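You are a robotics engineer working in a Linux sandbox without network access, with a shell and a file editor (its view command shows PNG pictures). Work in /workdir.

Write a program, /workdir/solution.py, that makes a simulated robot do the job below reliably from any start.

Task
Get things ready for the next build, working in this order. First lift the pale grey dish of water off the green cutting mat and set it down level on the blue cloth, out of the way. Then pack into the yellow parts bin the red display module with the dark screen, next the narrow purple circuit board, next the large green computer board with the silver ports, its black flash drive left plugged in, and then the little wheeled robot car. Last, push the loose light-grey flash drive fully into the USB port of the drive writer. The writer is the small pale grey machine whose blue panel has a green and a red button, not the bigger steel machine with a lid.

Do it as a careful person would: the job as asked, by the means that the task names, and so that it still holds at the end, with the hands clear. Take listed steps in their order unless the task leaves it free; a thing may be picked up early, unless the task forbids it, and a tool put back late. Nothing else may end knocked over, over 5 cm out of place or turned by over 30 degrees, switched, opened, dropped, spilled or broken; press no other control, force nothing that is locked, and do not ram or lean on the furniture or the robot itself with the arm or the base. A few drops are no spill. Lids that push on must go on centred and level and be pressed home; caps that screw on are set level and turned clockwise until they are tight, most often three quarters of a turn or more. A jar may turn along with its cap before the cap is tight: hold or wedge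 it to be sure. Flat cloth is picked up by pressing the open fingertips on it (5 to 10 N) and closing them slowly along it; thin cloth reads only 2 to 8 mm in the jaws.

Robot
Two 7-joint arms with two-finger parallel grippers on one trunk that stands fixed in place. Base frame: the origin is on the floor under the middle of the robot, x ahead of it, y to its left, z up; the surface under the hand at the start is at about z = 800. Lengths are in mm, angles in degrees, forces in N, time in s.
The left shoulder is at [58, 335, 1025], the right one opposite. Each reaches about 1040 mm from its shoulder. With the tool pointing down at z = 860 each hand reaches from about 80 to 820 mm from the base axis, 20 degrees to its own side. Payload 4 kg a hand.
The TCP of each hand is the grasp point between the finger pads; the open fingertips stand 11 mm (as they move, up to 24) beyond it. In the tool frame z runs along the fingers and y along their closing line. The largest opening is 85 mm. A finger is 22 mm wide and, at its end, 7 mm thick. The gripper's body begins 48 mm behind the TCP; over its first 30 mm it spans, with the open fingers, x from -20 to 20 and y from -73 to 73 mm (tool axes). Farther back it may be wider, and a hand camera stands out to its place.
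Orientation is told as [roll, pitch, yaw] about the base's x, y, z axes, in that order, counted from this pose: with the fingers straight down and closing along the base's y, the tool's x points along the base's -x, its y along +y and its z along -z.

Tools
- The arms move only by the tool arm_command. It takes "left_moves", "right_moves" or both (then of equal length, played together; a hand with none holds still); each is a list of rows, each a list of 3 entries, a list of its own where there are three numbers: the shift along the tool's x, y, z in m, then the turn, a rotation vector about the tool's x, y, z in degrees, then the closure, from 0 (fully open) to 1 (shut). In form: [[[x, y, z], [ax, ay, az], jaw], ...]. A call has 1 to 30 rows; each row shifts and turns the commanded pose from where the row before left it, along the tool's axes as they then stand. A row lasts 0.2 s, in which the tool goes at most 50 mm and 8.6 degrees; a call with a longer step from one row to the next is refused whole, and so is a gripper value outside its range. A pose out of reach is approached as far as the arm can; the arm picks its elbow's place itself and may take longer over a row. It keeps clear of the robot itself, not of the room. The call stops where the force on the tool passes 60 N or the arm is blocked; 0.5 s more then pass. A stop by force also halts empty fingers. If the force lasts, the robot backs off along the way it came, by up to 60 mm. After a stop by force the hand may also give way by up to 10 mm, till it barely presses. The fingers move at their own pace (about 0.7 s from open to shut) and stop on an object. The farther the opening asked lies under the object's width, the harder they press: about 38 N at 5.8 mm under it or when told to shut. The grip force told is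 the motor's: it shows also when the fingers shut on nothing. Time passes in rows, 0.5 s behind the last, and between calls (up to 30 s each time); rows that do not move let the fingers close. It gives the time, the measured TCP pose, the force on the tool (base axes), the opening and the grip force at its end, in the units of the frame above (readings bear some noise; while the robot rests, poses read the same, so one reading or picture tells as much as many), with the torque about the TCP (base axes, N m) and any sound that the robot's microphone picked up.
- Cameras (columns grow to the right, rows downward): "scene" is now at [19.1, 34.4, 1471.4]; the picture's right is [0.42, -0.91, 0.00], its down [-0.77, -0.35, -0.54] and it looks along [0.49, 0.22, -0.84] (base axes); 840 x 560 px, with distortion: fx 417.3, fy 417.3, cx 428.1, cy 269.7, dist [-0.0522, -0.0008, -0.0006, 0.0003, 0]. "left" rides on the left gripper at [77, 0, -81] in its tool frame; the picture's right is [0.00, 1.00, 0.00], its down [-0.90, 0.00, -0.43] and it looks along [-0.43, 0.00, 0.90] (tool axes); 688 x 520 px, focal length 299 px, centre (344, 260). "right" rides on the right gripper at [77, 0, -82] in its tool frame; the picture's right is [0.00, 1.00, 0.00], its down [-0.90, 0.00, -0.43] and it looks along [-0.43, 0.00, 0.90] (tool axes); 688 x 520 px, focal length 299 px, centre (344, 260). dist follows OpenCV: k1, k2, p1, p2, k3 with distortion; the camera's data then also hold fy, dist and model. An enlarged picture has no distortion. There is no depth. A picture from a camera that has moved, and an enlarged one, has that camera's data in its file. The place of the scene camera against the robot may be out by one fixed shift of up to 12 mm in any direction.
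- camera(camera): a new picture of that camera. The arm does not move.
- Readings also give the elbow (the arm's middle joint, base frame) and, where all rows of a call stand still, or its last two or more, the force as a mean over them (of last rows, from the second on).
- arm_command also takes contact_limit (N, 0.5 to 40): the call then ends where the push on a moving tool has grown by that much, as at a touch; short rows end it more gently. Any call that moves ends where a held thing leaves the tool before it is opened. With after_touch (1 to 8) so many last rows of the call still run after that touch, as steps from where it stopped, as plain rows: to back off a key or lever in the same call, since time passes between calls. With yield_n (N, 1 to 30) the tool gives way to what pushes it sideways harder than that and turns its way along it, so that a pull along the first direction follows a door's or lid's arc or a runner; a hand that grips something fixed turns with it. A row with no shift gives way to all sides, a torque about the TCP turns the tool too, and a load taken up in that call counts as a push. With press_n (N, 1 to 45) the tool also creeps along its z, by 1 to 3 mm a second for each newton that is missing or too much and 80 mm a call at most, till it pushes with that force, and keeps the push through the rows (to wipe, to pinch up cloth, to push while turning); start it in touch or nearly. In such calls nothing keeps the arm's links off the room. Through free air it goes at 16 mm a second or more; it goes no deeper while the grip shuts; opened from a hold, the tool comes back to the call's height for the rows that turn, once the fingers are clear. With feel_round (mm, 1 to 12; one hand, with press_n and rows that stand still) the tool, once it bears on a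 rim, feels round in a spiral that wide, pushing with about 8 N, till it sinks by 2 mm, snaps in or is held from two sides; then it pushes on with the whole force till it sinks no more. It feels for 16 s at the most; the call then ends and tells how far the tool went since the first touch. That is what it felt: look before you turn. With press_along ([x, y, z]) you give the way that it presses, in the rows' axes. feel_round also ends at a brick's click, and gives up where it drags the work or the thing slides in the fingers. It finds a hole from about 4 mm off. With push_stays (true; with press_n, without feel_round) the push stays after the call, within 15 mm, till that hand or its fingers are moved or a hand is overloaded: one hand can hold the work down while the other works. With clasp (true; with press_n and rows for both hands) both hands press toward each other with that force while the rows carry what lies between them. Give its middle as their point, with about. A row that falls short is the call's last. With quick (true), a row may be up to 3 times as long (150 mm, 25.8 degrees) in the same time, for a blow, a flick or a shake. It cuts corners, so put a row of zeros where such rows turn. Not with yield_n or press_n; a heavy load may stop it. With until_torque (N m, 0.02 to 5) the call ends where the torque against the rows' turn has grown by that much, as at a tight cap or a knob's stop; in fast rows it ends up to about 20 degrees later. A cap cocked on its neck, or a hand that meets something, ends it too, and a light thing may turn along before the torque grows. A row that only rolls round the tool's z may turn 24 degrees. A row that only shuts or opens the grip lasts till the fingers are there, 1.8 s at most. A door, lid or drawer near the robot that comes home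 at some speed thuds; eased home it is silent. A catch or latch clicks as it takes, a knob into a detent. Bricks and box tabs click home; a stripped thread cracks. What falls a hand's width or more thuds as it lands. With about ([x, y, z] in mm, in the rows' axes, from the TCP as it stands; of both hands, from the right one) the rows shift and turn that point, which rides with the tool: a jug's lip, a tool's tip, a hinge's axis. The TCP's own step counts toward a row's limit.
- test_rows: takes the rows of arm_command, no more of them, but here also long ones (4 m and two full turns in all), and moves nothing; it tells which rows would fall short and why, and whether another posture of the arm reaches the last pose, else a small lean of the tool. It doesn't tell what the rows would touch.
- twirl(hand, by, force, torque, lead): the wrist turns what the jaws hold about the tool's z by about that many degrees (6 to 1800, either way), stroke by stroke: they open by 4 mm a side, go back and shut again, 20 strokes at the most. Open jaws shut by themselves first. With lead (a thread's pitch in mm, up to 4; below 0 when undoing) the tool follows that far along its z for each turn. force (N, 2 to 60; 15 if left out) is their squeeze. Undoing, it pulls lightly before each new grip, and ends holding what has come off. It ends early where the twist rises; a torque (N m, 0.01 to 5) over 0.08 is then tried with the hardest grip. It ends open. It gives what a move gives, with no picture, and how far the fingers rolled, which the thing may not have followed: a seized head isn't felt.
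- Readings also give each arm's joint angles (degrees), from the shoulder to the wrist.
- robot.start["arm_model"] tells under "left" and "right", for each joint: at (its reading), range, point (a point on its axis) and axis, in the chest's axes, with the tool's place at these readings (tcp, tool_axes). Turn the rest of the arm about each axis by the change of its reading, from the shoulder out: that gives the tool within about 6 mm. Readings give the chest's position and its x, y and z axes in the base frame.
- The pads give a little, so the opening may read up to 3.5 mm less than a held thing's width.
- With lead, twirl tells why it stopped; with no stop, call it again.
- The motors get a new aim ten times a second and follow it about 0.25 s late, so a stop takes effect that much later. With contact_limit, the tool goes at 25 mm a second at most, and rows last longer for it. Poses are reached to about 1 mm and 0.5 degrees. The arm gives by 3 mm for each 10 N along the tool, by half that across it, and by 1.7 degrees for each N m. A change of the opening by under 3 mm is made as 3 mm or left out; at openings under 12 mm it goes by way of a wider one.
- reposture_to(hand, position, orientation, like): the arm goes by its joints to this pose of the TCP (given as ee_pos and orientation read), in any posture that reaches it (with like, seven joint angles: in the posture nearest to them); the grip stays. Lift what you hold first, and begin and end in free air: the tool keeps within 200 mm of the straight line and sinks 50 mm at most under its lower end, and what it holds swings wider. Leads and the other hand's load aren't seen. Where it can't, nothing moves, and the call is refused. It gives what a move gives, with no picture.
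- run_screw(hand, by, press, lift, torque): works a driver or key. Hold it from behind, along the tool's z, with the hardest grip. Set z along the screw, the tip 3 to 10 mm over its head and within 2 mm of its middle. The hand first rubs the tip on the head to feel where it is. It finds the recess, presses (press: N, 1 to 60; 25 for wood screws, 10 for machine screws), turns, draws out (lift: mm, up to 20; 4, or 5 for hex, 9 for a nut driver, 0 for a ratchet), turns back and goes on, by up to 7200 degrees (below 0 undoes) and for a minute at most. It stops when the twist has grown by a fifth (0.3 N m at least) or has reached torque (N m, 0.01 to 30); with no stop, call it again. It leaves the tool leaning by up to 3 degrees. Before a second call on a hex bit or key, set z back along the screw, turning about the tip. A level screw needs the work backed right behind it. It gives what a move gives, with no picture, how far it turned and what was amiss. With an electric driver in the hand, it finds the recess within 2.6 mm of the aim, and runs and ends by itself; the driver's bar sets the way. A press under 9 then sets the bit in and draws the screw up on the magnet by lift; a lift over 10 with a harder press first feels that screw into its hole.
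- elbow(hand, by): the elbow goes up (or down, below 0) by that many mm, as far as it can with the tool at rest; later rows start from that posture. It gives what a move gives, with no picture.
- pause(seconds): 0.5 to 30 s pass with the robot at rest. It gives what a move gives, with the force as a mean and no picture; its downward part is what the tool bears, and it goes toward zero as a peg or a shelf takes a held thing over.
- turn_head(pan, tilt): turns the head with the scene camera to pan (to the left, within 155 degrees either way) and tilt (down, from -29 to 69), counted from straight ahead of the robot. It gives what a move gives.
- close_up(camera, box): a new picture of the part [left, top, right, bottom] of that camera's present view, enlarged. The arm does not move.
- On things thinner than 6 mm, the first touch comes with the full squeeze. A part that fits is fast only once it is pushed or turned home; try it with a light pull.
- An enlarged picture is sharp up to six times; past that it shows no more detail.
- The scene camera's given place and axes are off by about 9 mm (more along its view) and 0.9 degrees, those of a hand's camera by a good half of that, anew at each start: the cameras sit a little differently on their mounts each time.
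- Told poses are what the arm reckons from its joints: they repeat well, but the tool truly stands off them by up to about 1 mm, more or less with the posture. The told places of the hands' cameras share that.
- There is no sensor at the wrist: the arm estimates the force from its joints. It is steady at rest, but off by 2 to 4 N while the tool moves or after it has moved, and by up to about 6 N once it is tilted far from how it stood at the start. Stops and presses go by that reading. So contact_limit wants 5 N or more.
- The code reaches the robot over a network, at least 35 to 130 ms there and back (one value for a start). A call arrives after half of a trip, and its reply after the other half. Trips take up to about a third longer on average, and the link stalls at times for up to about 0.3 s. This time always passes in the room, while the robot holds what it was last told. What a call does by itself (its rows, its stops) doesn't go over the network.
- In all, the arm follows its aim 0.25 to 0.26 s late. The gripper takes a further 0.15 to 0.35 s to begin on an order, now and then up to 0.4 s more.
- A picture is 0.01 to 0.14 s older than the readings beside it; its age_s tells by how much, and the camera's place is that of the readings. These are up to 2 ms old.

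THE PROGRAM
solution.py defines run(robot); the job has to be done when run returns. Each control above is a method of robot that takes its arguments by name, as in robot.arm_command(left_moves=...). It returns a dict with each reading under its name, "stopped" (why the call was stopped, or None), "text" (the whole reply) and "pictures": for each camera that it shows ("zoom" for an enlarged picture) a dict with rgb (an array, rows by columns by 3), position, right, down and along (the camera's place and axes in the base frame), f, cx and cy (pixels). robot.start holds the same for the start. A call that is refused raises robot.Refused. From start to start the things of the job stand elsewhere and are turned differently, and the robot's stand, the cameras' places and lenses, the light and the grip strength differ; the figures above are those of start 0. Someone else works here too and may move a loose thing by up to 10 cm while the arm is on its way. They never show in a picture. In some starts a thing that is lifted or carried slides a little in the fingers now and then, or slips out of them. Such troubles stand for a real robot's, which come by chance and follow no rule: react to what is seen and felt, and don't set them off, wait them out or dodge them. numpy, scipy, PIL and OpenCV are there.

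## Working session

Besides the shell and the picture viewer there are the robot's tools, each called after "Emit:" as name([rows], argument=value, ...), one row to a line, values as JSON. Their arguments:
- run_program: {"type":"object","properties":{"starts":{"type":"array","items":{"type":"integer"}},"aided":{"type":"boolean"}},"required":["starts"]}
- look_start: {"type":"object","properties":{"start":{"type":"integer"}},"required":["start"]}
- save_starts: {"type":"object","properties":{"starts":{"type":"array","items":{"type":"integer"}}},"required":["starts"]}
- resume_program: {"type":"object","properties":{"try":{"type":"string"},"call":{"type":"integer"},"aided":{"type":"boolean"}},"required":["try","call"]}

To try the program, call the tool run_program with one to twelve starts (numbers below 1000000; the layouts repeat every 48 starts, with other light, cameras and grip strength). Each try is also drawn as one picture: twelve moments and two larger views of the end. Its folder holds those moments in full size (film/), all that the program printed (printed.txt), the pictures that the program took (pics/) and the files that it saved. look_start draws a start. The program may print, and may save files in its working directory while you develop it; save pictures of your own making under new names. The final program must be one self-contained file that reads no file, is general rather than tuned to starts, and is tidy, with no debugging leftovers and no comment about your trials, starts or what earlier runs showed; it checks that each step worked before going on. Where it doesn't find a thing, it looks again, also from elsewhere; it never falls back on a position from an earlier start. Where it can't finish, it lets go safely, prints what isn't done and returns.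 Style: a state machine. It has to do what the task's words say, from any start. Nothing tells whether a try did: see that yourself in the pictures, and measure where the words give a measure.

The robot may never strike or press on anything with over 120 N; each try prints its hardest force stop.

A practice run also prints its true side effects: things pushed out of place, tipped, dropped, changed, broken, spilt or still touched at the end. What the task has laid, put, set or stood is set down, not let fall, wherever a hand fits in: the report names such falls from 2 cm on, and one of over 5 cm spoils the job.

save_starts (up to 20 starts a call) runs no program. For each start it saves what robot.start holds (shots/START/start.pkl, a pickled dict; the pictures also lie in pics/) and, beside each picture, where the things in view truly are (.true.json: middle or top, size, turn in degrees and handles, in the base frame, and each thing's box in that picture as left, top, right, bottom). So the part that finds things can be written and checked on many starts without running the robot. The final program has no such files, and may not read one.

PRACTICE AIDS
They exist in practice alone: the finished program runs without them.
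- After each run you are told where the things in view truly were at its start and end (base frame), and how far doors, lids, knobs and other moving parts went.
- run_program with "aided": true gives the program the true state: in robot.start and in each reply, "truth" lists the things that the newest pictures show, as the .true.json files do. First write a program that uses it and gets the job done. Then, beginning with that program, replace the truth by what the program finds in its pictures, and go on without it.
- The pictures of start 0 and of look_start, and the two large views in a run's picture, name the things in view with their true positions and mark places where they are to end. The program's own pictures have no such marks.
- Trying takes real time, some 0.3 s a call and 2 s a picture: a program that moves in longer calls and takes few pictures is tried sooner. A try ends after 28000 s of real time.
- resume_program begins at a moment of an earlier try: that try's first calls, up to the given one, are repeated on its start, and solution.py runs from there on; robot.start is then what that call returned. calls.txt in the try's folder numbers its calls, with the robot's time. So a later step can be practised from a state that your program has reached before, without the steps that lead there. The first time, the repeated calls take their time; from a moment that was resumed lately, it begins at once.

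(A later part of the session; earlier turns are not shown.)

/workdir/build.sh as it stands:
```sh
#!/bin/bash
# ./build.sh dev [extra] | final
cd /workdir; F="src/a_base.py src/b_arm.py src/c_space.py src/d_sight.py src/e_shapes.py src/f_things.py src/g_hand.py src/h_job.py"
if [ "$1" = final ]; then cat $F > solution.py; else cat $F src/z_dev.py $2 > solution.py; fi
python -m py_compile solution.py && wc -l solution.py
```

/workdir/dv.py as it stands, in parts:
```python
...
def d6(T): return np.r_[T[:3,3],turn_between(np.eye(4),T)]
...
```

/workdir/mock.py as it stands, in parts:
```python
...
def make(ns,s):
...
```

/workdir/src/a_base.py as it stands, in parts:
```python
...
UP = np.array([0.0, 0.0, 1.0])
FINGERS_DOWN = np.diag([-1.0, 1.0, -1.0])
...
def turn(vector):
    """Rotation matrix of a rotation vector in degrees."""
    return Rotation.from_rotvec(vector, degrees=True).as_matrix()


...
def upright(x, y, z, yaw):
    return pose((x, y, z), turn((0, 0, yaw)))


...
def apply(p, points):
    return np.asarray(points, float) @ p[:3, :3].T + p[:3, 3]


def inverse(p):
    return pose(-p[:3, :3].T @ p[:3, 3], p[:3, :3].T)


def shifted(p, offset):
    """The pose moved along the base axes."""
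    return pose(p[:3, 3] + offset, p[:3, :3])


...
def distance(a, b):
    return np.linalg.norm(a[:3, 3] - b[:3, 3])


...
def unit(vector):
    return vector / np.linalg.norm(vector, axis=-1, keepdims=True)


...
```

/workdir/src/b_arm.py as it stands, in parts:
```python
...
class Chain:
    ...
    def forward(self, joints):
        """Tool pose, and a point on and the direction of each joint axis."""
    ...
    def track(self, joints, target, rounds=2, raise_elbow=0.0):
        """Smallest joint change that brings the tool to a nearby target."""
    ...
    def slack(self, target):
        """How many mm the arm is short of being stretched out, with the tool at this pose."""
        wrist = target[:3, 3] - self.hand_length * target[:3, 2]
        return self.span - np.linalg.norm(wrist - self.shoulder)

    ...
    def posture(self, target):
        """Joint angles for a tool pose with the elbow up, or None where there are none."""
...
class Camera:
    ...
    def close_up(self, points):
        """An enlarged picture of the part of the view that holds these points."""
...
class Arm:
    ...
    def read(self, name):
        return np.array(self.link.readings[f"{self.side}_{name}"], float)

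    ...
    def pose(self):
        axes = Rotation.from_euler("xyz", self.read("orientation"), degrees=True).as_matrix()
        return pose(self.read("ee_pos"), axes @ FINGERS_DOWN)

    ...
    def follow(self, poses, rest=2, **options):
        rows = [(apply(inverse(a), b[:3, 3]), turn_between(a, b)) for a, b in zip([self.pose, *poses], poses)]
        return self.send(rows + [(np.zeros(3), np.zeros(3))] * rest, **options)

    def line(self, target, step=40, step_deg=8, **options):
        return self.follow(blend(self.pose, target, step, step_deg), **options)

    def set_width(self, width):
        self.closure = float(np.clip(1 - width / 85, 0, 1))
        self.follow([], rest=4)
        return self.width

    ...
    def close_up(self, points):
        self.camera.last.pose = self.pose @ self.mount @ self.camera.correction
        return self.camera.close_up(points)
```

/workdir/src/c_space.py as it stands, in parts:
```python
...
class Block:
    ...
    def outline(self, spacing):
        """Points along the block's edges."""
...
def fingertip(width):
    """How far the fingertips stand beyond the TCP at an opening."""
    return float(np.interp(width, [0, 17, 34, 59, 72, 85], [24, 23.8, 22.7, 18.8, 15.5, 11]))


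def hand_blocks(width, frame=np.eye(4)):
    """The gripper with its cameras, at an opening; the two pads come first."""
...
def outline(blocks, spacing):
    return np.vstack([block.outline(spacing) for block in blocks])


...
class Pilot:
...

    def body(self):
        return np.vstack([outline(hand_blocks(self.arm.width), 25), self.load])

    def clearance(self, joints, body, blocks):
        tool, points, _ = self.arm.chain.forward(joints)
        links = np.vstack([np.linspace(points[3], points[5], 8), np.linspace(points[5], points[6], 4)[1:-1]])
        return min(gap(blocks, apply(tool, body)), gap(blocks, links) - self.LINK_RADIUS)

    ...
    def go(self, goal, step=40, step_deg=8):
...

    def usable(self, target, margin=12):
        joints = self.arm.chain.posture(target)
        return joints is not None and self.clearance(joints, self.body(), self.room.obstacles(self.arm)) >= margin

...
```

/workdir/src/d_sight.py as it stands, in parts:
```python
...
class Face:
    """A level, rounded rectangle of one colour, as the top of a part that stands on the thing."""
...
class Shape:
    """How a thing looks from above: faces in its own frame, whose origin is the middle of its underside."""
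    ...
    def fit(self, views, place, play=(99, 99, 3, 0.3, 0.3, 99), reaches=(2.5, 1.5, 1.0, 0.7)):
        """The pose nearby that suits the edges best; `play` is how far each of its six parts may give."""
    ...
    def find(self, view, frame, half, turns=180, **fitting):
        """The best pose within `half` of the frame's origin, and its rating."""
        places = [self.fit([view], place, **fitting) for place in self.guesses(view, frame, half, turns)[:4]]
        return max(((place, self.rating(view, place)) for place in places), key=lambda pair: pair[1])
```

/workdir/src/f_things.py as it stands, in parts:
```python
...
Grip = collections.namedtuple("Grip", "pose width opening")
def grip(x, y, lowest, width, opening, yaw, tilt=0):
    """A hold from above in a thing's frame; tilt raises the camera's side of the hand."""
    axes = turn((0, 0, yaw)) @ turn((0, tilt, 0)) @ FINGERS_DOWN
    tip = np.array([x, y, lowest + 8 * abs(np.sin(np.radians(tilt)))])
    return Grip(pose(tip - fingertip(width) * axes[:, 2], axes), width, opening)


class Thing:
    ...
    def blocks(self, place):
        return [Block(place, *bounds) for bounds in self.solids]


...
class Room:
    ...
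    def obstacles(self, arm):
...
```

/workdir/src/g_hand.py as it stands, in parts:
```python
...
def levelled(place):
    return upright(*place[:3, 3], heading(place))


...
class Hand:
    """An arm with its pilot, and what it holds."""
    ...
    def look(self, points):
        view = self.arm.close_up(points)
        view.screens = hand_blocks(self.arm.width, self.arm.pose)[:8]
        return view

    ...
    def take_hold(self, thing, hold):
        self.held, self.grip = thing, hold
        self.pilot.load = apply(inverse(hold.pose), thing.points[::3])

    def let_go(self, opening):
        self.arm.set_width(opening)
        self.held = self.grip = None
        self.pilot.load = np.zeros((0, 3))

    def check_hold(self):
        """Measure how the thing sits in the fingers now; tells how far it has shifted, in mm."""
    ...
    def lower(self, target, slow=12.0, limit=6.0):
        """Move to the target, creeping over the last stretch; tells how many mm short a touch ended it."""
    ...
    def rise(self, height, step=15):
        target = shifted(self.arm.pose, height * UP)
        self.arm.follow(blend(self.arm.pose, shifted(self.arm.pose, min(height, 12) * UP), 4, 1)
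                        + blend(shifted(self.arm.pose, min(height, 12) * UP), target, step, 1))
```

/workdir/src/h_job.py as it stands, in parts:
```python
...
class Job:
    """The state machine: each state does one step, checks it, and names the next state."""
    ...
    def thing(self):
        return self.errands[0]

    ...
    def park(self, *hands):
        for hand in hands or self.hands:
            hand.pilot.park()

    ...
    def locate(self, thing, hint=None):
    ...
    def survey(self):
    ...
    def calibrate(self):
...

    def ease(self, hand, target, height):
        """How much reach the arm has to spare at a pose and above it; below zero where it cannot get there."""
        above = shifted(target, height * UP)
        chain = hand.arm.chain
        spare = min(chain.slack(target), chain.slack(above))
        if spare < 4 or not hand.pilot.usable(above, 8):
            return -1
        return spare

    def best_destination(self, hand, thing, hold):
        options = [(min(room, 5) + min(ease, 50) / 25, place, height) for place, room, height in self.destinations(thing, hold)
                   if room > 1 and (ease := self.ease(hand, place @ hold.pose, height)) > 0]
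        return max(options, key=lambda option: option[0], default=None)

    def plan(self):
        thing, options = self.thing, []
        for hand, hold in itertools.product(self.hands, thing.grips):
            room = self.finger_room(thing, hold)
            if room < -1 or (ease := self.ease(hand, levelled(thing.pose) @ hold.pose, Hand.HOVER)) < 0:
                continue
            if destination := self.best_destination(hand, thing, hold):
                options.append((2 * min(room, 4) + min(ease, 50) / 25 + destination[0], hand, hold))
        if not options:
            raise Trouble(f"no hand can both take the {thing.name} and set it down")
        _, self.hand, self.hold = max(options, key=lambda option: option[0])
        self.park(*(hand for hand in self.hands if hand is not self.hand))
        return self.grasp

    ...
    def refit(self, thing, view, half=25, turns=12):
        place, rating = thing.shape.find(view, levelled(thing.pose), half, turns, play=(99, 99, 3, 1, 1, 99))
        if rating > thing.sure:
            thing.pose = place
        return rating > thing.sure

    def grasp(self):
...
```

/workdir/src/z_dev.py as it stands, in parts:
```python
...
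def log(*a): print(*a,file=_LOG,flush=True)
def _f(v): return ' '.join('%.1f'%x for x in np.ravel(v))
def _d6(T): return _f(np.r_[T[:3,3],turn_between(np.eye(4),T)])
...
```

View /workdir/view/f.png

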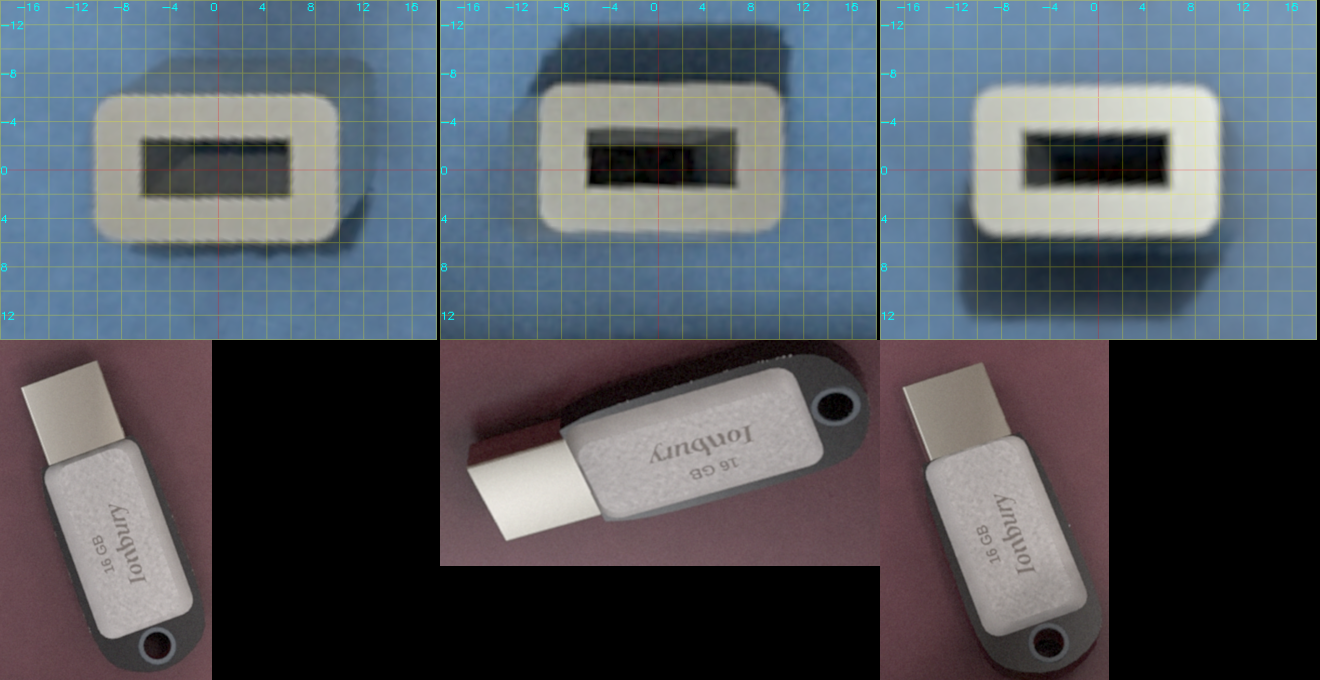

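```bash
cd /workdir && cat plan48.txt; cat > src/x7.py <<'E'

# ---- experiment: drive only
PORT = Shape([Face((-10.1, 10.1), (-6.1, 6.1), 0, (165, 168, 165), 2.3), Face((-6.3, 6.3), (-2.5, 2.5), 0, (45, 47, 47))], grain=0.5)
PORT_ON_WRITER = pose((-35.9, -30.2, 43))
def drive_grip(roll, lean, x, depth, flip=0):
    width = 7 if roll % 180 else 17
    axes = turn((roll, 0, 0)) @ turn((0, lean - 90, 0)) @ turn((0, 0, flip)) @ FINGERS_DOWN
    return Grip(pose(np.array([x, 0, 3.5]) - (fingertip(width) - depth) * axes[:, 2], axes), width, width + 16)
def keep(name, v):
    d={k_:x for k_,x in v.__dict__.items() if k_ not in('tones','screens')}; _pk.dump(d,open(name+'.pkl','wb'))
def seated(port, flip):
    return port @ upright(0, 0, 0, 90 + flip) @ pose((0, 0, 11), turn((0, 90, 0))) @ pose((0, 0, -3.5))
def meeting(giver, taker, hold):
    zs = np.array([giver.grip.pose[:3, 2], hold.pose[:3, 2]])
    for height, dip, x in itertools.product((1000, 1060), (45, 20, 70, 0), (520, 600)):
        ahead = turn((0, dip, 0))[:, 0]
        axes = Rotation.align_vectors([ahead - [0, h.arm.sign, 0] for h in (giver, taker)], zs)[0].as_matrix()
        place = pose((x, 0, height), axes)
        if giver.pilot.usable(place @ giver.grip.pose) and taker.arm.chain.posture(place @ hold.pose) is not None:
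            return place
def hand_over(job, giver, taker, hold, tag):
    th = job.things.drive
    place = meeting(giver, taker, hold); log('meet', _d6(place))
    giver.pilot.go(place @ giver.grip.pose)
    keep(tag+'_g0', giver.look(apply(place, 1.5*th.points)))
    try: giver.check_hold()
    except Trouble as e: log(e)
    place = giver.arm.pose @ inverse(giver.grip.pose)
    taker.arm.set_width(hold.opening)
    target = place @ hold.pose
    taker.pilot.go(target @ pose((0, 0, -90)))
    keep(tag+'_t0', taker.look(apply(place, 1.5*th.points)))
    taker.arm.line(target @ pose((0, 0, -25)), step=10)
    log('short', taker.lower(target), 'want', _d6(target), 'giver F', _f(giver.arm.read('contact_force')))
    keep(tag+'_t1', taker.look(apply(place, 1.5*th.points)))
    keep(tag+'_h', job.head.close_up(apply(place, 3*th.points)))
    taker.arm.set_width(0)
    log('giver F', _f(giver.arm.read('contact_force')), _d6(giver.arm.pose))
    keep(tag+'_g1', giver.look(apply(place, 1.5*th.points)))
    giver.let_go(35)
    taker.take_hold(th, hold._replace(pose=inverse(place) @ taker.arm.pose))
    keep(tag+'_g2', giver.look(apply(place, 1.5*th.points)))
    giver.arm.line(giver.arm.pose @ pose((0, 0, -90)), step=12)
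    keep(tag+'_g3', giver.look(apply(place, 1.5*th.points)))
    keep(tag+'_t2', taker.look(apply(place, 1.5*th.points)))
    giver.pilot.park()
def run(robot):
    job = Job(robot); things = job.things; th = things.drive
    job.errands = [th]; job.survey()
    _loc = job.locate; job.locate = lambda t, h=None: _loc(t, h) if t in (things.bin, things.writer, th) else None
    job.calibrate(); job.locate(th, apply(things.mat.pose, (76, -279, 0)))
    left, right = job.hands
    port = things.writer.pose @ PORT_ON_WRITER
    opts = []
    for hand, roll, lean, flip in itertools.product(job.hands, (90, 180), (65, 55, 75, 45), (0, 180)):
        hold = drive_grip(roll, lean, -15.5, 7); t = seated(port, flip) @ hold.pose
        e = job.ease(hand, t, 50)
        if e > 0: opts.append((min(e, 60) - abs(lean - 65) + 10 * (hand is left), hand, hold, flip, roll, lean)); log('opt', hand.arm.side, roll, lean, flip, e)
    _, hand, final, flip, roll, lean = max(opts, key=lambda o: o[0])
    if hand is left: chain = [(right, drive_grip(0, 90, 13, 2.5)), (left, final)]
    else: chain = [(right, drive_grip(0, 90, -13, 2.5)), (left, drive_grip(180, 90, 13, 5)), (right, final if roll == 90 else drive_grip(0, lean, -15.5, 7))]
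    job.hand, job.hold = chain[0]; th.grips = [job.hold]
    job.grasp()
    for k, ((g, _), (t, hold)) in enumerate(zip(chain, chain[1:])): hand_over(job, g, t, hold, 'ho%d' % k)
    arm = hand.arm
    flip = min((0, 180), key=lambda f: -(seated(port, f) @ hand.grip.pose)[0, 2])
    target = seated(port, flip) @ hand.grip.pose
    ahead = unit(target[:3, 2] * [1, 1, 0]); views = []
    for back, up in ((90, 65), (65, 40)):
        hand.pilot.go(shifted(target, up * UP - back * ahead))
        v = hand.look(apply(things.writer.pose, things.writer.points)); v.screens += th.blocks(arm.pose @ inverse(hand.grip.pose))
        job.refit(things.writer, v)
        port = things.writer.pose @ PORT_ON_WRITER
        v = hand.look(apply(port, 2 * PORT.points)); views.append(v)
        port, r = PORT.find(v, port, 5, 3, play=(99, 99, 1, .1, .1, 1))
        target = seated(port, flip) @ hand.grip.pose
    log('two views', _d6(PORT.fit(views, port, play=(99, 99, 3, .1, .1, 1))))
    keep('inhand', hand.look(apply(arm.pose @ inverse(hand.grip.pose), 1.5 * th.points)))
    arm.line(shifted(target, 35 * UP), step=10); arm.line(shifted(target, 16 * UP), step=4)
    keep('above', hand.look(apply(port, 2 * PORT.points)))
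    log('target', _d6(target))
    log('short', hand.lower(shifted(target, 4 * UP)))
    keep('touch', hand.look(apply(port, 2 * PORT.points)))
    along = (-UP @ arm.pose[:3, :3]).tolist()
    arm.follow([], rest=5, press_n=25, press_along=along, feel_round=5)
    keep('pressed', hand.look(apply(port, 2 * PORT.points)))
    hand.let_go(hand.grip.opening)
    hand.rise(50)
    arm.line(shifted(arm.pose, -40 * ahead), step=10)
    keep('after', hand.look(apply(things.writer.pose, things.writer.points)))
    hand.pilot.park()
    keep('end', job.head.close_up(apply(things.writer.pose, things.writer.points)))
E
./build.sh dev src/x7.py
```

```text
 0 | l x-42 c+0 t 0 r 9.0 d 7.0 | l x 32 c+1 t22 r 2.1 d 7.0 | l x 10 c+1 t22 r 9.0 d 7.0 | l x 34 c+1 t14 r 9.0 d 7.0 | l x 12 c+1 t 8 r 9.0 d 7.0 2s
 1 | l x-42 c+0 t 0 r 9.0 d 7.0 | l x 32 c+1 t22 r 2.1 d 7.0 | l x 10 c+1 t22 r 9.0 d 7.0 | l x 34 c+1 t14 r 9.0 d 7.0 | l x 12 c+1 t 8 r 9.0 d 7.0 1s
 2 | l x-42 c+0 t 0 r 9.0 d 7.0 | l x 32 c+1 t22 r 2.1 d 7.0 | l x 10 c+1 t22 r 9.0 d 7.0 | l x 34 c+1 t14 r 9.0 d 7.0 | l x 12 c+1 t 8 r 9.0 d 7.0 2s
 3 | l x-42 c+0 t 0 r 9.0 d 7.0 | l x 32 c+1 t22 r 2.1 d 7.0 | l x-10 c-1 t22 r 9.0 d 7.0 | l x 34 c+1 t14 r 9.0 d 7.0 | l x 12 c+1 t 0 r 9.0 d 7.0 2s
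 4 | l x-42 c+0 t 0 r 9.0 d 7.0 | l x 32 c+1 t22 r 2.1 d 7.0 | l x 10 c+1 t22 r 9.0 d 7.0 | l x 34 c+1 t14 r 9.0 d 7.0 | l x 12 c+1 t 8 r 9.0 d 7.0 2s
 5 | l x-42 c+0 t 0 r 9.0 d 7.0 | r x 32 c+1 t22 r 2.1 d 7.0 | l x 10 c+1 t22 r 9.0 d 7.0 | l x 34 c+1 t14 r 9.0 d 7.0 | l x 12 c+1 t 0 r 9.0 d 7.0 2s
 6 | l x-42 c+0 t 0 r 9.0 d 7.0 | l x 32 c+1 t22 r 2.1 d 7.0 | r x-10 c-1 t22 r 9.0 d 7.0 | r x 34 c+1 t14 r 9.0 d 7.0 | l x 22 c+1 t 8 r 9.0 d 5.3 2s
 7 | l x-42 c+0 t 0 r 9.0 d 7.0 | l x 32 c+1 t22 r 2.1 d 7.0 | r x-10 c-1 t22 r 9.0 d 7.0 | l x 34 c+1 t14 r 9.0 d 7.0 | l x 12 c+1 t 8 r 9.0 d 7.0 2s
 8 | l x-42 c+0 t 0 r 9.0 d 7.0 | l x 32 c+1 t22 r 2.1 d 7.0 | l x 10 c+1 t22 r 9.0 d 7.0 | l x 34 c+1 t14 r 9.0 d 7.0 | l x 12 c+1 t 8 r 9.0 d 7.0 1s
 9 | l x-42 c+0 t 0 r 9.0 d 7.0 | l x 32 c+1 t22 r 2.1 d 7.0 | l x-10 c-1 t22 r 9.0 d 7.0 | l x 34 c+1 t14 r 9.0 d 7.0 | l x 22 c+1 t 8 r 9.0 d 7.0 2s
10 | l x-42 c+0 t 0 r 9.0 d 7.0 | r x 32 c+1 t22 r 2.1 d 7.0 | r x-10 c-1 t22 r 9.0 d 7.0 | r x 34 c+1 t14 r 9.0 d 7.0 | l x 12 c+1 t 8 r 9.0 d 6.5 2s
11 | l x-42 c+0 t 0 r 9.0 d 7.0 | l x 32 c+1 t22 r 2.1 d 7.0 | l x 10 c+1 t22 r 9.0 d 7.0 | l x 34 c+1 t14 r 9.0 d 7.0 | l x 12 c+1 t 8 r 9.0 d 7.0 1s
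12 | l x-42 c+0 t 0 r 9.0 d 7.0 | l x 32 c+1 t22 r 2.1 d 7.0 | l x 10 c+1 t22 r 9.0 d 7.0 | l x 34 c+1 t14 r 9.0 d 7.0 | l x 12 c+1 t 8 r 9.0 d 7.0 1s
13 | l x-42 c+0 t 0 r 9.0 d 7.0 | l x 32 c+1 t22 r 2.1 d 7.0 | l x 10 c+1 t22 r 9.0 d 7.0 | l x 34 c+1 t14 r 9.0 d 7.0 | l x 12 c+1 t 8 r 9.0 d 7.0 1s
14 | l x-42 c+0 t 0 r 9.0 d 7.0 | l x 32 c+1 t22 r 2.1 d 7.0 | r x-10 c-1 t22 r 9.0 d 7.0 | l x 34 c+1 t14 r 9.0 d 7.0 | l x 12 c+1 t 8 r 9.0 d 5.8 2s
15 | l x-42 c+0 t 0 r 9.0 d 7.0 | l x 32 c+1 t22 r 2.1 d 7.0 | l x 10 c+1 t22 r 9.0 d 7.0 | l x 34 c+1 t14 r 9.0 d 7.0 | l x 12 c+1 t 8 r 9.0 d 7.0 1s
16 | l x-42 c+0 t 0 r 9.0 d 7.0 | l x 32 c+1 t22 r 2.1 d 7.0 | l x 10 c+1 t22 r 9.0 d 7.0 | l x 34 c+1 t14 r 9.0 d 7.0 | l x 12 c+1 t 0 r 9.0 d 7.0 1s
17 | l x-42 c+0 t 0 r 9.0 d 7.0 | r x 32 c+1 t22 r 2.1 d 7.0 | l x-10 c-1 t22 r 9.0 d 7.0 | r x 34 c+1 t14 r 9.0 d 7.0 | l x 22 c+1 t 8 r 9.0 d 6.8 2s
18 | l x-42 c+0 t 0 r 9.0 d 7.0 | l x 32 c+1 t22 r 2.1 d 7.0 | l x 10 c+1 t22 r 9.0 d 7.0 | l x 34 c+1 t14 r 9.0 d 7.0 | l x 12 c+1 t 8 r 9.0 d 6.6 1s
19 | l x-42 c+0 t 0 r 9.0 d 7.0 | l x 32 c+1 t22 r 2.1 d 7.0 | l x-10 c-1 t22 r 9.0 d 7.0 | l x 34 c+1 t14 r 9.0 d 7.0 | l x 12 c+1 t 8 r 9.0 d 7.0 2s
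20 | l x-42 c+0 t 0 r 9.0 d 7.0 | l x 32 c+1 t22 r 2.1 d 7.0 | r x-10 c-1 t22 r 9.0 d 7.0 | l x 34 c+1 t14 r 9.0 d 7.0 | l x 12 c+1 t 8 r 9.0 d 6.5 2s
21 | l x-42 c+0 t 0 r 9.0 d 7.0 | l x 32 c+1 t22 r 1.8 d 7.0 | l x-10 c-1 t22 r 9.0 d 7.0 | l x 34 c+1 t14 r 9.0 d 7.0 | l x 12 c+1 t 8 r 9.0 d 7.0 2s
22 | l x-42 c+0 t 0 r 9.0 d 7.0 | l x 32 c+1 t22 r 2.1 d 7.0 | r x-10 c-1 t22 r 9.0 d 7.0 | l x 34 c+1 t14 r 9.0 d 7.0 | l x 12 c+1 t 8 r 9.0 d 7.0 2s
23 | l x-42 c+0 t 0 r 9.0 d 7.0 | l x 32 c+1 t22 r 2.1 d 7.0 | r x-10 c-1 t22 r 9.0 d 7.0 | l x 34 c+1 t14 r 9.0 d 7.0 | l x 12 c+1 t 8 r 9.0 d 7.0 2s
24 | l x-42 c+0 t 0 r 9.0 d 7.0 | r x 32 c+1 t22 r 2.1 d 7.0 | l x-10 c-1 t22 r 9.0 d 7.0 | r x 34 c+1 t14 r 9.0 d 7.0 | l x 22 c+1 t 8 r 9.0 d 6.8 2s
25 | l x-42 c+0 t 0 r 9.0 d 7.0 | l x 32 c+1 t22 r 2.1 d 7.0 | l x 10 c+1 t22 r 9.0 d 7.0 | l x 34 c+1 t14 r 9.0 d 7.0 | l x 12 c+1 t 8 r 9.0 d 7.0 1s
26 | l x-42 c+0 t 0 r 9.0 d 7.0 | r x 32 c+1 t22 r 2.1 d 7.0 | l x-10 c-1 t22 r 9.0 d 7.0 | r x 34 c+1 t14 r 9.0 d 7.0 | l x 12 c+1 t 8 r 9.0 d 7.0 2s
27 | l x-42 c+0 t 0 r 9.0 d 7.0 | r x 32 c+1 t22 r 2.1 d 7.0 | l x-10 c-1 t22 r 9.0 d 7.0 | r x 34 c+1 t14 r 9.0 d 7.0 | l x 22 c+1 t 8 r 9.0 d 6.8 2s
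28 | l x-42 c+0 t 0 r 9.0 d 7.0 | l x 32 c+1 t22 r 1.8 d 7.0 | l x 10 c+1 t22 r 9.0 d 7.0 | l x 34 c+1 t14 r 9.0 d 7.0 | l x 12 c+1 t 8 r 9.0 d 7.0 1s
29 | l x-42 c+0 t 0 r 9.0 d 7.0 | l x 32 c+1 t22 r 2.1 d 6.1 | l x 10 c+1 t22 r 9.0 d 7.0 | r x 34 c+1 t14 r 9.0 d 7.0 | l x 12 c+1 t 8 r 9.0 d 6.1 1s
30 | l x-42 c+0 t 0 r 9.0 d 7.0 | l x 32 c+1 t22 r 2.1 d 7.0 | l x 10 c+1 t22 r 9.0 d 7.0 | l x 34 c+1 t14 r 9.0 d 7.0 | l x 12 c+1 t 8 r 9.0 d 7.0 1s
31 | l x-42 c+0 t 0 r 9.0 d 7.0 | l x 32 c+1 t22 r 2.1 d 7.0 | r x-10 c-1 t22 r 9.0 d 7.0 | l x 34 c+1 t14 r 9.0 d 7.0 | l x 12 c+1 t 8 r 9.0 d 7.0 2s
32 | l x-42 c+0 t 0 r 9.0 d 7.0 | l x 32 c+1 t22 r 2.1 d 7.0 | l x 10 c+1 t22 r 9.0 d 7.0 | l x 34 c+1 t14 r 9.0 d 7.0 | l x 12 c+1 t 8 r 9.0 d 7.0 1s
33 | l x-42 c+0 t 0 r 9.0 d 7.0 | l x 32 c+1 t22 r 1.8 d 7.0 | l x 10 c+1 t22 r 9.0 d 7.0 | l x 34 c+1 t14 r 9.0 d 7.0 | l x 12 c+1 t 8 r 9.0 d 7.0 2s
34 | l x-42 c+0 t 0 r 9.0 d 7.0 | l x 32 c+1 t22 r 2.1 d 5.7 | l x 10 c+1 t22 r 9.0 d 7.0 | r x 34 c+1 t14 r 9.0 d 7.0 | l x 12 c+1 t 8 r 9.0 d 6.7 1s
35 | l x-42 c+0 t 0 r 9.0 d 7.0 | l x 32 c+1 t22 r 2.1 d 7.0 | l x 10 c+1 t22 r 9.0 d 7.0 | l x 34 c+1 t14 r 9.0 d 7.0 | l x 12 c+1 t 8 r 9.0 d 7.0 1s
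36 | l x-42 c+0 t 0 r 9.0 d 7.0 | l x 32 c+1 t22 r 2.1 d 6.0 | l x 10 c+1 t22 r 9.0 d 7.0 | r x 34 c+1 t14 r 9.0 d 7.0 | l x 12 c+1 t 8 r 9.0 d 5.3 2s
37 | l x-42 c+0 t 0 r 9.0 d 7.0 | l x 32 c+1 t22 r 2.1 d 7.0 | l x 10 c+1 t22 r 9.0 d 7.0 | l x 34 c+1 t14 r 9.0 d 7.0 | l x 12 c+1 t 8 r 9.0 d 7.0 2s
38 | l x-42 c+0 t 0 r 9.0 d 7.0 | l x 30 c+1 t14 r 1.6 d 7.0 | l x 10 c+1 t22 r 9.0 d 7.0 | l x 34 c+1 t14 r 9.0 d 7.0 | l x 12 c+1 t 8 r 9.0 d 7.0 2s
39 | l x-42 c+0 t 0 r 9.0 d 7.0 | r x 32 c+1 t22 r 1.8 d 7.0 | l x 10 c+1 t22 r 9.0 d 7.0 | l x 34 c+1 t14 r 9.0 d 7.0 | l x 12 c+1 t 8 r 9.0 d 7.0 2s
40 | l x-42 c+0 t 0 r 9.0 d 7.0 | r x 32 c+1 t22 r 2.1 d 7.0 | l x 10 c+1 t22 r 9.0 d 7.0 | r x 34 c+1 t14 r 9.0 d 7.0 | l x 12 c+1 t 8 r 9.0 d 7.0 2s
41 | l x-42 c+0 t 0 r 9.0 d 7.0 | l x 32 c+1 t22 r 1.8 d 7.0 | l x 10 c+1 t22 r 9.0 d 7.0 | l x 34 c+1 t14 r 9.0 d 7.0 | l x 12 c+1 t 8 r 9.0 d 7.0 2s
42 | l x-42 c+0 t 0 r 9.0 d 7.0 | l x 32 c+1 t22 r 2.1 d 7.0 | l x 10 c+1 t22 r 9.0 d 7.0 | l x 34 c+1 t14 r 9.0 d 7.0 | l x 22 c+1 t 8 r 9.0 d 7.0 1s
43 | l x-42 c+0 t 0 r 9.0 d 7.0 | l x 32 c+1 t22 r 2.1 d 7.0 | l x-10 c-1 t22 r 9.0 d 7.0 | l x 34 c+1 t14 r 9.0 d 7.0 | l x 12 c+1 t 8 r 9.0 d 7.0 2s
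44 | l x-42 c+0 t 0 r 9.0 d 7.0 | l x 32 c+1 t22 r 2.1 d 7.0 | l x 10 c+1 t22 r 9.0 d 7.0 | l x 34 c+1 t14 r 9.0 d 7.0 | l x 12 c+1 t 8 r 9.0 d 7.0 1s
45 | l x-42 c+0 t 0 r 9.0 d 7.0 | l x 32 c+1 t22 r 2.1 d 7.0 | l x-10 c-1 t22 r 9.0 d 7.0 | l x 34 c+1 t14 r 9.0 d 7.0 | NONE                      2s
46 | l x-42 c+0 t 0 r 9.0 d 7.0 | l x 32 c+1 t22 r 2.1 d 7.0 | l x-10 c-1 t22 r 9.0 d 7.0 | l x 34 c+1 t14 r 9.0 d 7.0 | l x 12 c+1 t 0 r 9.0 d 7.0 2s
47 | l x-42 c+0 t 0 r 9.0 d 7.0 | l x 32 c+1 t22 r 2.1 d 7.0 | l x 10 c+1 t22 r 9.0 d 7.0 | l x 34 c+1 t14 r 9.0 d 7.0 | l x 12 c+1 t 8 r 9.0 d 7.0 2s
1370 solution.py
```

Emit:
run_program(starts=[0,1], aided=true)

```text
start 0: the program crashed; ended at 95 s after 48 calls; force stops 0; side effects: none; picture: runs/013_start0/film.png
truly, at the start (base frame, mm): water dish middle [570.0, 195.0, 819.0], turned 0.0 degrees; screen cloth middle [377.0, 348.0, 801.0], its own corners [[261.0, 457.0, 801.0], [267.0, 239.0, 802.0], [487.0, 244.0, 801.0], [481.0, 461.0, 801.0]], 100% lying open; display module middle [686.0, 43.0, 809.0], turned -78.0 degrees; board bin top [381.0, -195.0, 804.0], turned -169.0 degrees; microcontroller board middle [639.0, 48.0, 814.0], turned -79.0 degrees; single-board computer middle [618.0, -14.0, 816.0], turned 62.0 degrees; robot car middle [710.0, 175.0, 818.0], turned -93.0 degrees; flash drive writer middle [962.0, 64.0, 839.0], turned -107.0 degrees; parts bin middle [381.0, -195.0, 862.0], turned -169.0 degrees; probe lead middle [522.0, -245.0, 815.0]; multimeter dial middle [577.0, -250.0, 839.0], turned to 0.0 degrees (shut 0.0, open 120.0); multimeter middle [589.0, -250.0, 820.0], turned -90.0 degrees; ultrasonic distance sensor middle [648.0, -81.0, 818.0],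 turned -79.0 degrees; small lithium cell middle [635.0, -122.0, 805.0], turned -86.0 degrees; servo motor middle [545.0, 335.0, 813.0], turned -55.0 degrees; charger module middle [669.0, -109.0, 808.0], turned -108.0 degrees
truly, at the end (base frame, mm): water dish middle [570.0, 195.0, 819.0], turned 0.0 degrees; screen cloth middle [377.0, 348.0, 801.0], its own corners [[261.0, 457.0, 801.0], [267.0, 239.0, 802.0], [487.0, 244.0, 801.0], [481.0, 461.0, 801.0]], 100% lying open; display module middle [686.0, 43.0, 809.0], turned -78.0 degrees; board bin top [381.0, -195.0, 804.0], turned -169.0 degrees; microcontroller board middle [639.0, 48.0, 814.0], turned -79.0 degrees; single-board computer middle [618.0, -14.0, 816.0], turned 62.0 degrees; robot car middle [710.0, 175.0, 818.0], turned -93.0 degrees; flash drive writer middle [962.0, 64.0, 839.0], turned -107.0 degrees; board brush middle [570.0, -615.0, 817.0], turned -10.0 degrees; vice jaw middle [570.0, 443.0, 826.0], slid to 0.0 (shut 0.0, open 30.0); meter probe middle [522.0, -388.0, 805.0], turned -90.0 degrees; board vice middle [570.0, 470.0, 820.0], turned -90.0 degrees; lithium cell middle [580.0, -548.0, 812.0], turned -90.0 degrees; lithium cell middle [580.0, -514.0, 812.0], turned -90.0 degrees; lithium cell middle [580.0, -480.0, 812.0], turned -90.0 degrees; cell tray middle [580.0, -515.0, 805.0], turned -90.0 degrees
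truly, parts that move: multimeter dial turns from 0 (shut) to 120 (open) degrees: 0 at the start, 0 to 0 on the way, 0 at the end; vice jaw slides from 0 (shut) to 30 (open) mm: 0 at the start, 0 to 0 on the way, 0 at the end; left robot wheel turns from 0 (shut) to 360 (open) degrees: -0 at the start, -0 to -0 on the way, -0 at the end; task lamp arm turns from 0 (shut) to 50 (open) degrees: 0 at the start, 0 to 0 on the way, 0 at the end; robot power switch slides from 0 (shut) to 8 (open) mm: 0 at the start, 0 to 0 on the way, 0 at the end
Traceback (most recent call last):
  File "solution.py", line 1341, in run
    job.grasp()
    ~~~~~~~~~^^
  File "solution.py", line 1275, in g
    try: return f(self,*a,**k)
                ~^^^^^^^^^^^^^
  File "solution.py", line 1179, in grasp
    hand.pilot.go(shifted(levelled(thing.pose) @ hold.pose, Hand.HOVER * UP))
    ~~~~~~~~~~~~~^^^^^^^^^^^^^^^^^^^^^^^^^^^^^^^^^^^^^^^^^^^^^^^^^^^^^^^^^^^^
  File "solution.py", line 546, in go
    self.unwind(goal)
    ~~~~~~~~~~~^^^^^^
  File "solution.py", line 531, in unwind
    raise Trouble(f"a pose is out of the {arm.side} arm's reach")
<run_path>.Trouble: a pose is out of the right arm's reach

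start 1: the program crashed; ended at 113 s after 52 calls; force stops 0; side effects: none; picture: runs/013_start1/film.png
truly, at the start (base frame, mm): water dish middle [570.0, 195.0, 819.0], turned 0.0 degrees; screen cloth middle [377.0, 348.0, 801.0], its own corners [[261.0, 457.0, 801.0], [267.0, 239.0, 802.0], [487.0, 244.0, 801.0], [481.0, 461.0, 801.0]], 100% lying open; display module middle [686.0, 43.0, 809.0], turned -78.0 degrees; board bin top [350.0, -171.0, 804.0], turned -146.0 degrees; microcontroller board middle [639.0, 48.0, 814.0], turned -79.0 degrees; single-board computer middle [618.0, -14.0, 816.0], turned 62.0 degrees; robot car middle [710.0, 175.0, 818.0], turned -93.0 degrees; flash drive writer middle [931.0, -82.0, 839.0], turned -6.0 degrees; parts bin middle [350.0, -171.0, 862.0], turned -146.0 degrees; multimeter dial middle [577.0, -250.0, 839.0], turned to 0.0 degrees (shut 0.0, open 120.0); probe lead middle [522.0, -245.0, 815.0]; ultrasonic distance sensor middle [648.0, -81.0, 818.0], turned -79.0 degrees; multimeter middle [589.0, -250.0, 820.0], turned -90.0 degrees; small lithium cell middle [635.0, -122.0, 805.0], turned -86.0 degrees; touch sensor middle [607.0, 42.0, 808.0], turned -79.0 degrees; flash drive middle [667.0, -39.0, 822.0], turned 62.0 degrees
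truly, at the end (base frame, mm): water dish middle [570.0, 195.0, 819.0], turned 0.0 degrees; screen cloth middle [377.0, 348.0, 801.0], its own corners [[261.0, 457.0, 801.0], [267.0, 239.0, 802.0], [487.0, 244.0, 801.0], [481.0, 461.0, 801.0]], 100% lying open; display module middle [686.0, 43.0, 809.0], turned -78.0 degrees; board bin top [350.0, -171.0, 804.0], turned -146.0 degrees; microcontroller board middle [639.0, 48.0, 814.0], turned -79.0 degrees; single-board computer middle [618.0, -14.0, 816.0], turned 62.0 degrees; robot car middle [710.0, 175.0, 818.0], turned -93.0 degrees; flash drive writer middle [931.0, -82.0, 839.0], turned -6.0 degrees; parts bin middle [350.0, -171.0, 862.0], turned -146.0 degrees; probe lead middle [522.0, -245.0, 815.0]; meter probe middle [522.0, -388.0, 805.0], turned -90.0 degrees; multimeter dial middle [577.0, -250.0, 839.0], turned to 0.0 degrees (shut 0.0, open 120.0); meter probe middle [552.0, -388.0, 805.0], turned -90.0 degrees; multimeter middle [589.0, -250.0, 820.0], turned -90.0 degrees; probe lead middle [593.0, -349.0, 809.0]; cell tray middle [580.0, -515.0, 805.0], turned -90.0 degrees
truly, parts that move: multimeter dial turns from 0 (shut) to 120 (open) degrees: 0 at the start, 0 to 0 on the way, 0 at the end; vice jaw slides from 0 (shut) to 30 (open) mm: 0 at the start, 0 to 0 on the way, 0 at the end; vice screw turns from 0 (shut) to 1800 (open) degrees: 0 at the start, 0 to 0 on the way, 0 at the end; left robot wheel turns from 0 (shut) to 360 (open) degrees: -0 at the start, -0 to -0 on the way, -0 at the end; robot power switch slides from 0 (shut) to 8 (open) mm: 0 at the start, 0 to 0 on the way, 0 at the end; task lamp arm turns from 0 (shut) to 50 (open) degrees: 0 at the start, 0 to 0 on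 the way, 0 at the end
Traceback (most recent call last):
  File "solution.py", line 1341, in run
    job.grasp()
    ~~~~~~~~~^^
  File "solution.py", line 1275, in g
    try: return f(self,*a,**k)
                ~^^^^^^^^^^^^^
  File "solution.py", line 1179, in grasp
    hand.pilot.go(shifted(levelled(thing.pose) @ hold.pose, Hand.HOVER * UP))
    ~~~~~~~~~~~~~^^^^^^^^^^^^^^^^^^^^^^^^^^^^^^^^^^^^^^^^^^^^^^^^^^^^^^^^^^^^
  File "solution.py", line 546, in go
    self.unwind(goal)
    ~~~~~~~~~~~^^^^^^
  File "solution.py", line 539, in unwind
    raise Trouble(f"the {arm.side} arm cannot change its posture")
<run_path>.Trouble: the right arm cannot change its posture
```

```bash
cd /workdir && for s in 0 1; do sed -n '/find#6 /,$p' runs/013_start$s/log.txt | cut -c1-170; done; python - <<'E'
from dv import *
import mock
r=mock.make(globals(),0); c=r.c['right']; print(c.span,c.hand_length,c.shoulder,c.limits.tolist())
E
```

```text
   find#6 WRITER call 44 r 0.77 958.5 64.3 799.2 0.1 0.0 -106.9 | rel 37.7 84.8 -3.8 0.1 0.0 -106.9 1.3s
   find#7 WRITER call 45 r 0.77 958.1 64.2 799.4 0.1 0.0 -106.9 | rel -0.4 -0.1 -3.6 0.1 0.0 -106.9 0.6s
   find#8 DRIVE call 46 r 0.79 742.4 -225.5 803.7 -0.0 -0.1 19.8 | rel -3.9 3.6 0.7 -0.0 -0.1 19.8 2.0s
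   find#9 DRIVE call 47 r 0.79 742.2 -225.5 803.7 -0.0 -0.1 19.8 | rel -0.1 0.0 0.7 -0.0 -0.1 19.8 0.4s
opt left 180 75 0 134.7995632729794
== grasp flash drive call 47 real 73
48 t95 arm r 4  P 271.2 -540.2 1091.2 O 0.0 0.2 -179.7 F 0.3 2.3 -2.6 w 33.3 g 0.0 
!! TROUBLE a pose is out of the right arm's reach
   find#6 WRITER call 47 r 0.67 928.2 -81.4 802.6 -0.0 -0.1 -5.7 | rel 3.1 -63.0 -0.4 -0.0 -0.1 -5.7 1.3s
   find#7 WRITER call 48 r 0.67 928.1 -81.3 802.5 -0.0 -0.1 -5.8 | rel -0.1 0.1 -0.5 -0.0 -0.1 -5.8 0.7s
   find#8 DRIVE call 49 r 0.68 746.8 -226.9 804.1 -0.1 -0.0 20.2 | rel -5.1 1.2 1.1 -0.1 -0.0 20.2 1.8s
   find#9 DRIVE call 50 r 0.72 746.4 -226.8 804.4 -0.1 -0.1 20.0 | rel -0.4 0.1 1.4 -0.1 -0.1 20.0 0.4s
opt left 90 65 180 56.43338314048219
opt left 90 75 180 70.13954417632965
opt right 90 65 180 142.08353996458038
opt right 90 75 180 155.40139794506274
== grasp flash drive call 50 real 79
51 t109 arm r 4  P 270.4 -539.3 1091.2 O 0.1 0.3 -180.0 F 0.7 1.4 -1.3 w 32.8 g 0.1 
52 t113 arm r 9  P 331.3 -300.1 1049.6 O 0.1 0.3 -179.9 F 0.0 -1.1 0.5 w 32.8 g 0.1 
!! TROUBLE the right arm cannot change its posture
735.1409300909613 309.5018255197297 [  60.13 -335.51 1024.9 ] [[-175.0, 175.0], [-126.0, 126.0], [-175.0, 175.0], [2.0, 145.0], [-175.0, 175.0], [-117.0, 117.0], [-175.0, 175.0]]
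```

```bash
cd /workdir && python - <<'E'
exec(open('plan48.py').read().split("if __name__")[0])
exec(open('src/x7.py').read().split('def run')[0])
j=job(0); port=j.things.writer.pose@PORT_ON_WRITER; h=j.hands[0]
for lean in (45,55,65,75):
    t=shifted(seated(port,0)@drive_grip(180,lean,-15.5,7).pose,50*UP); c=h.arm.chain; q=c.posture(t)
    print(lean,d6(t),c.slack(t),q,None if q is None else h.pilot.clearance(q,h.pilot.body(),j.room.obstacles(h.arm)))
    q=c.track(np.array([0.0, 35, 0, 70, 0, 70, 0]), t, 12); print('  ',q, distance(c.forward(q)[0],t))
    q=c.track(c.track(q,t,12,raise_elbow=.8),t); print('  ',q, distance(c.forward(q)[0],t))
E
```

```text
45 [932.26 110.63 931.38 158.8  -23.73  65.78] 39.43279485056644 [12.81 62.73 -0.83 39.71 -4.   32.71  6.57] 2.3955703381698186
   [11.61 62.91 -4.93 39.59  1.66 32.68  3.91] 2.6812987050722663e-13
   [12.81 62.73 -0.83 39.71 -4.   32.71  6.57] 5.625502546897543e-07
55 [930.46 111.18 929.14 151.39 -22.63  78.81] 82.16590439352228 [10.7  59.22 -5.26 56.34 -1.99  9.71  7.72] 4.421689266230487
   [10.22 59.3  -6.46 56.3   2.15  9.71  4.4 ] 2.604892696897332e-13
   [10.7  59.22 -5.26 56.34 -1.99  9.71  7.72] 6.402694822740519e-08
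65 [929.06 111.61 926.6  143.   -21.37  91.1 ] 114.83082474977289 [  9.88  59.39  -5.93  66.52   8.35 -10.6   -1.85] 6.493086725343915
   [  8.88  59.56  -8.09  66.46   3.58 -10.49   4.48] 4.941210434797571e-13
   [  9.88  59.39  -5.93  66.52   8.35 -10.6   -1.85] 5.019061609208911e-08
75 [928.1  111.91 923.85 133.68 -19.98 102.57] 134.72572745995228 [ 12.18  61.94  -0.64  72.25   8.61 -29.37  -5.8 ] 8.546823867057356
   [  8.06  62.49  -8.92  72.02   5.26 -28.8    4.26] 4.3869900538405577e-13
   [ 12.18  61.94  -0.64  72.25   8.61 -29.37  -5.8 ] 7.848947460350799e-09
```

```bash
cd /workdir && python - <<'E'
s=open('src/c_space.py').read()
s=s.replace("""    def body(self):
        return np.vstack([outline(hand_blocks(self.arm.width), 25), self.load])""","""    def body(self, width=None):
        return np.vstack([outline(hand_blocks(width or self.arm.width), 25), self.load])""")
s=s.replace("""    def usable(self, target, margin=12):
        joints = self.arm.chain.posture(target)
        return joints is not None and self.clearance(joints, self.body(), self.room.obstacles(self.arm)) >= margin""","""    def usable(self, target, margin=12, width=None):
        joints = self.arm.chain.posture(target)
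        return joints is not None and self.clearance(joints, self.body(width), self.room.obstacles(self.arm)) >= margin""")
open('src/c_space.py','w').write(s)
s=open('src/h_job.py').read()
s=s.replace("""    def ease(self, hand, target, height):""","""    def ease(self, hand, place, hold, height):""").replace("""        above = shifted(target, height * UP)
        chain""","""        target = place @ hold.pose
        above = shifted(target, height * UP)
        chain""").replace("usable(above, 8)","usable(above, 8, hold.opening)").replace("self.ease(hand, place @ hold.pose, height)","self.ease(hand, place, hold, height)").replace("self.ease(hand, levelled(thing.pose) @ hold.pose, Hand.HOVER)","self.ease(hand, levelled(thing.pose), hold, Hand.HOVER)")
open('src/h_job.py','w').write(s)
s=open('src/x7.py').read()
s=s.replace("job.ease(hand, t, 50)","job.ease(hand, seated(port, flip), hold, 50)").replace("drive_grip(0, 90, 13, 2.5)","drive_grip(0, 80, 13, 0.7)").replace("drive_grip(0, 90, -13, 2.5)","drive_grip(0, 80, -12, 0.7)")
s=s.replace("job.locate(th, apply","_loc(th, apply")
open('src/x7.py','w').write(s)
E
./build.sh dev src/x7.py
```

```text
1371 solution.py
```

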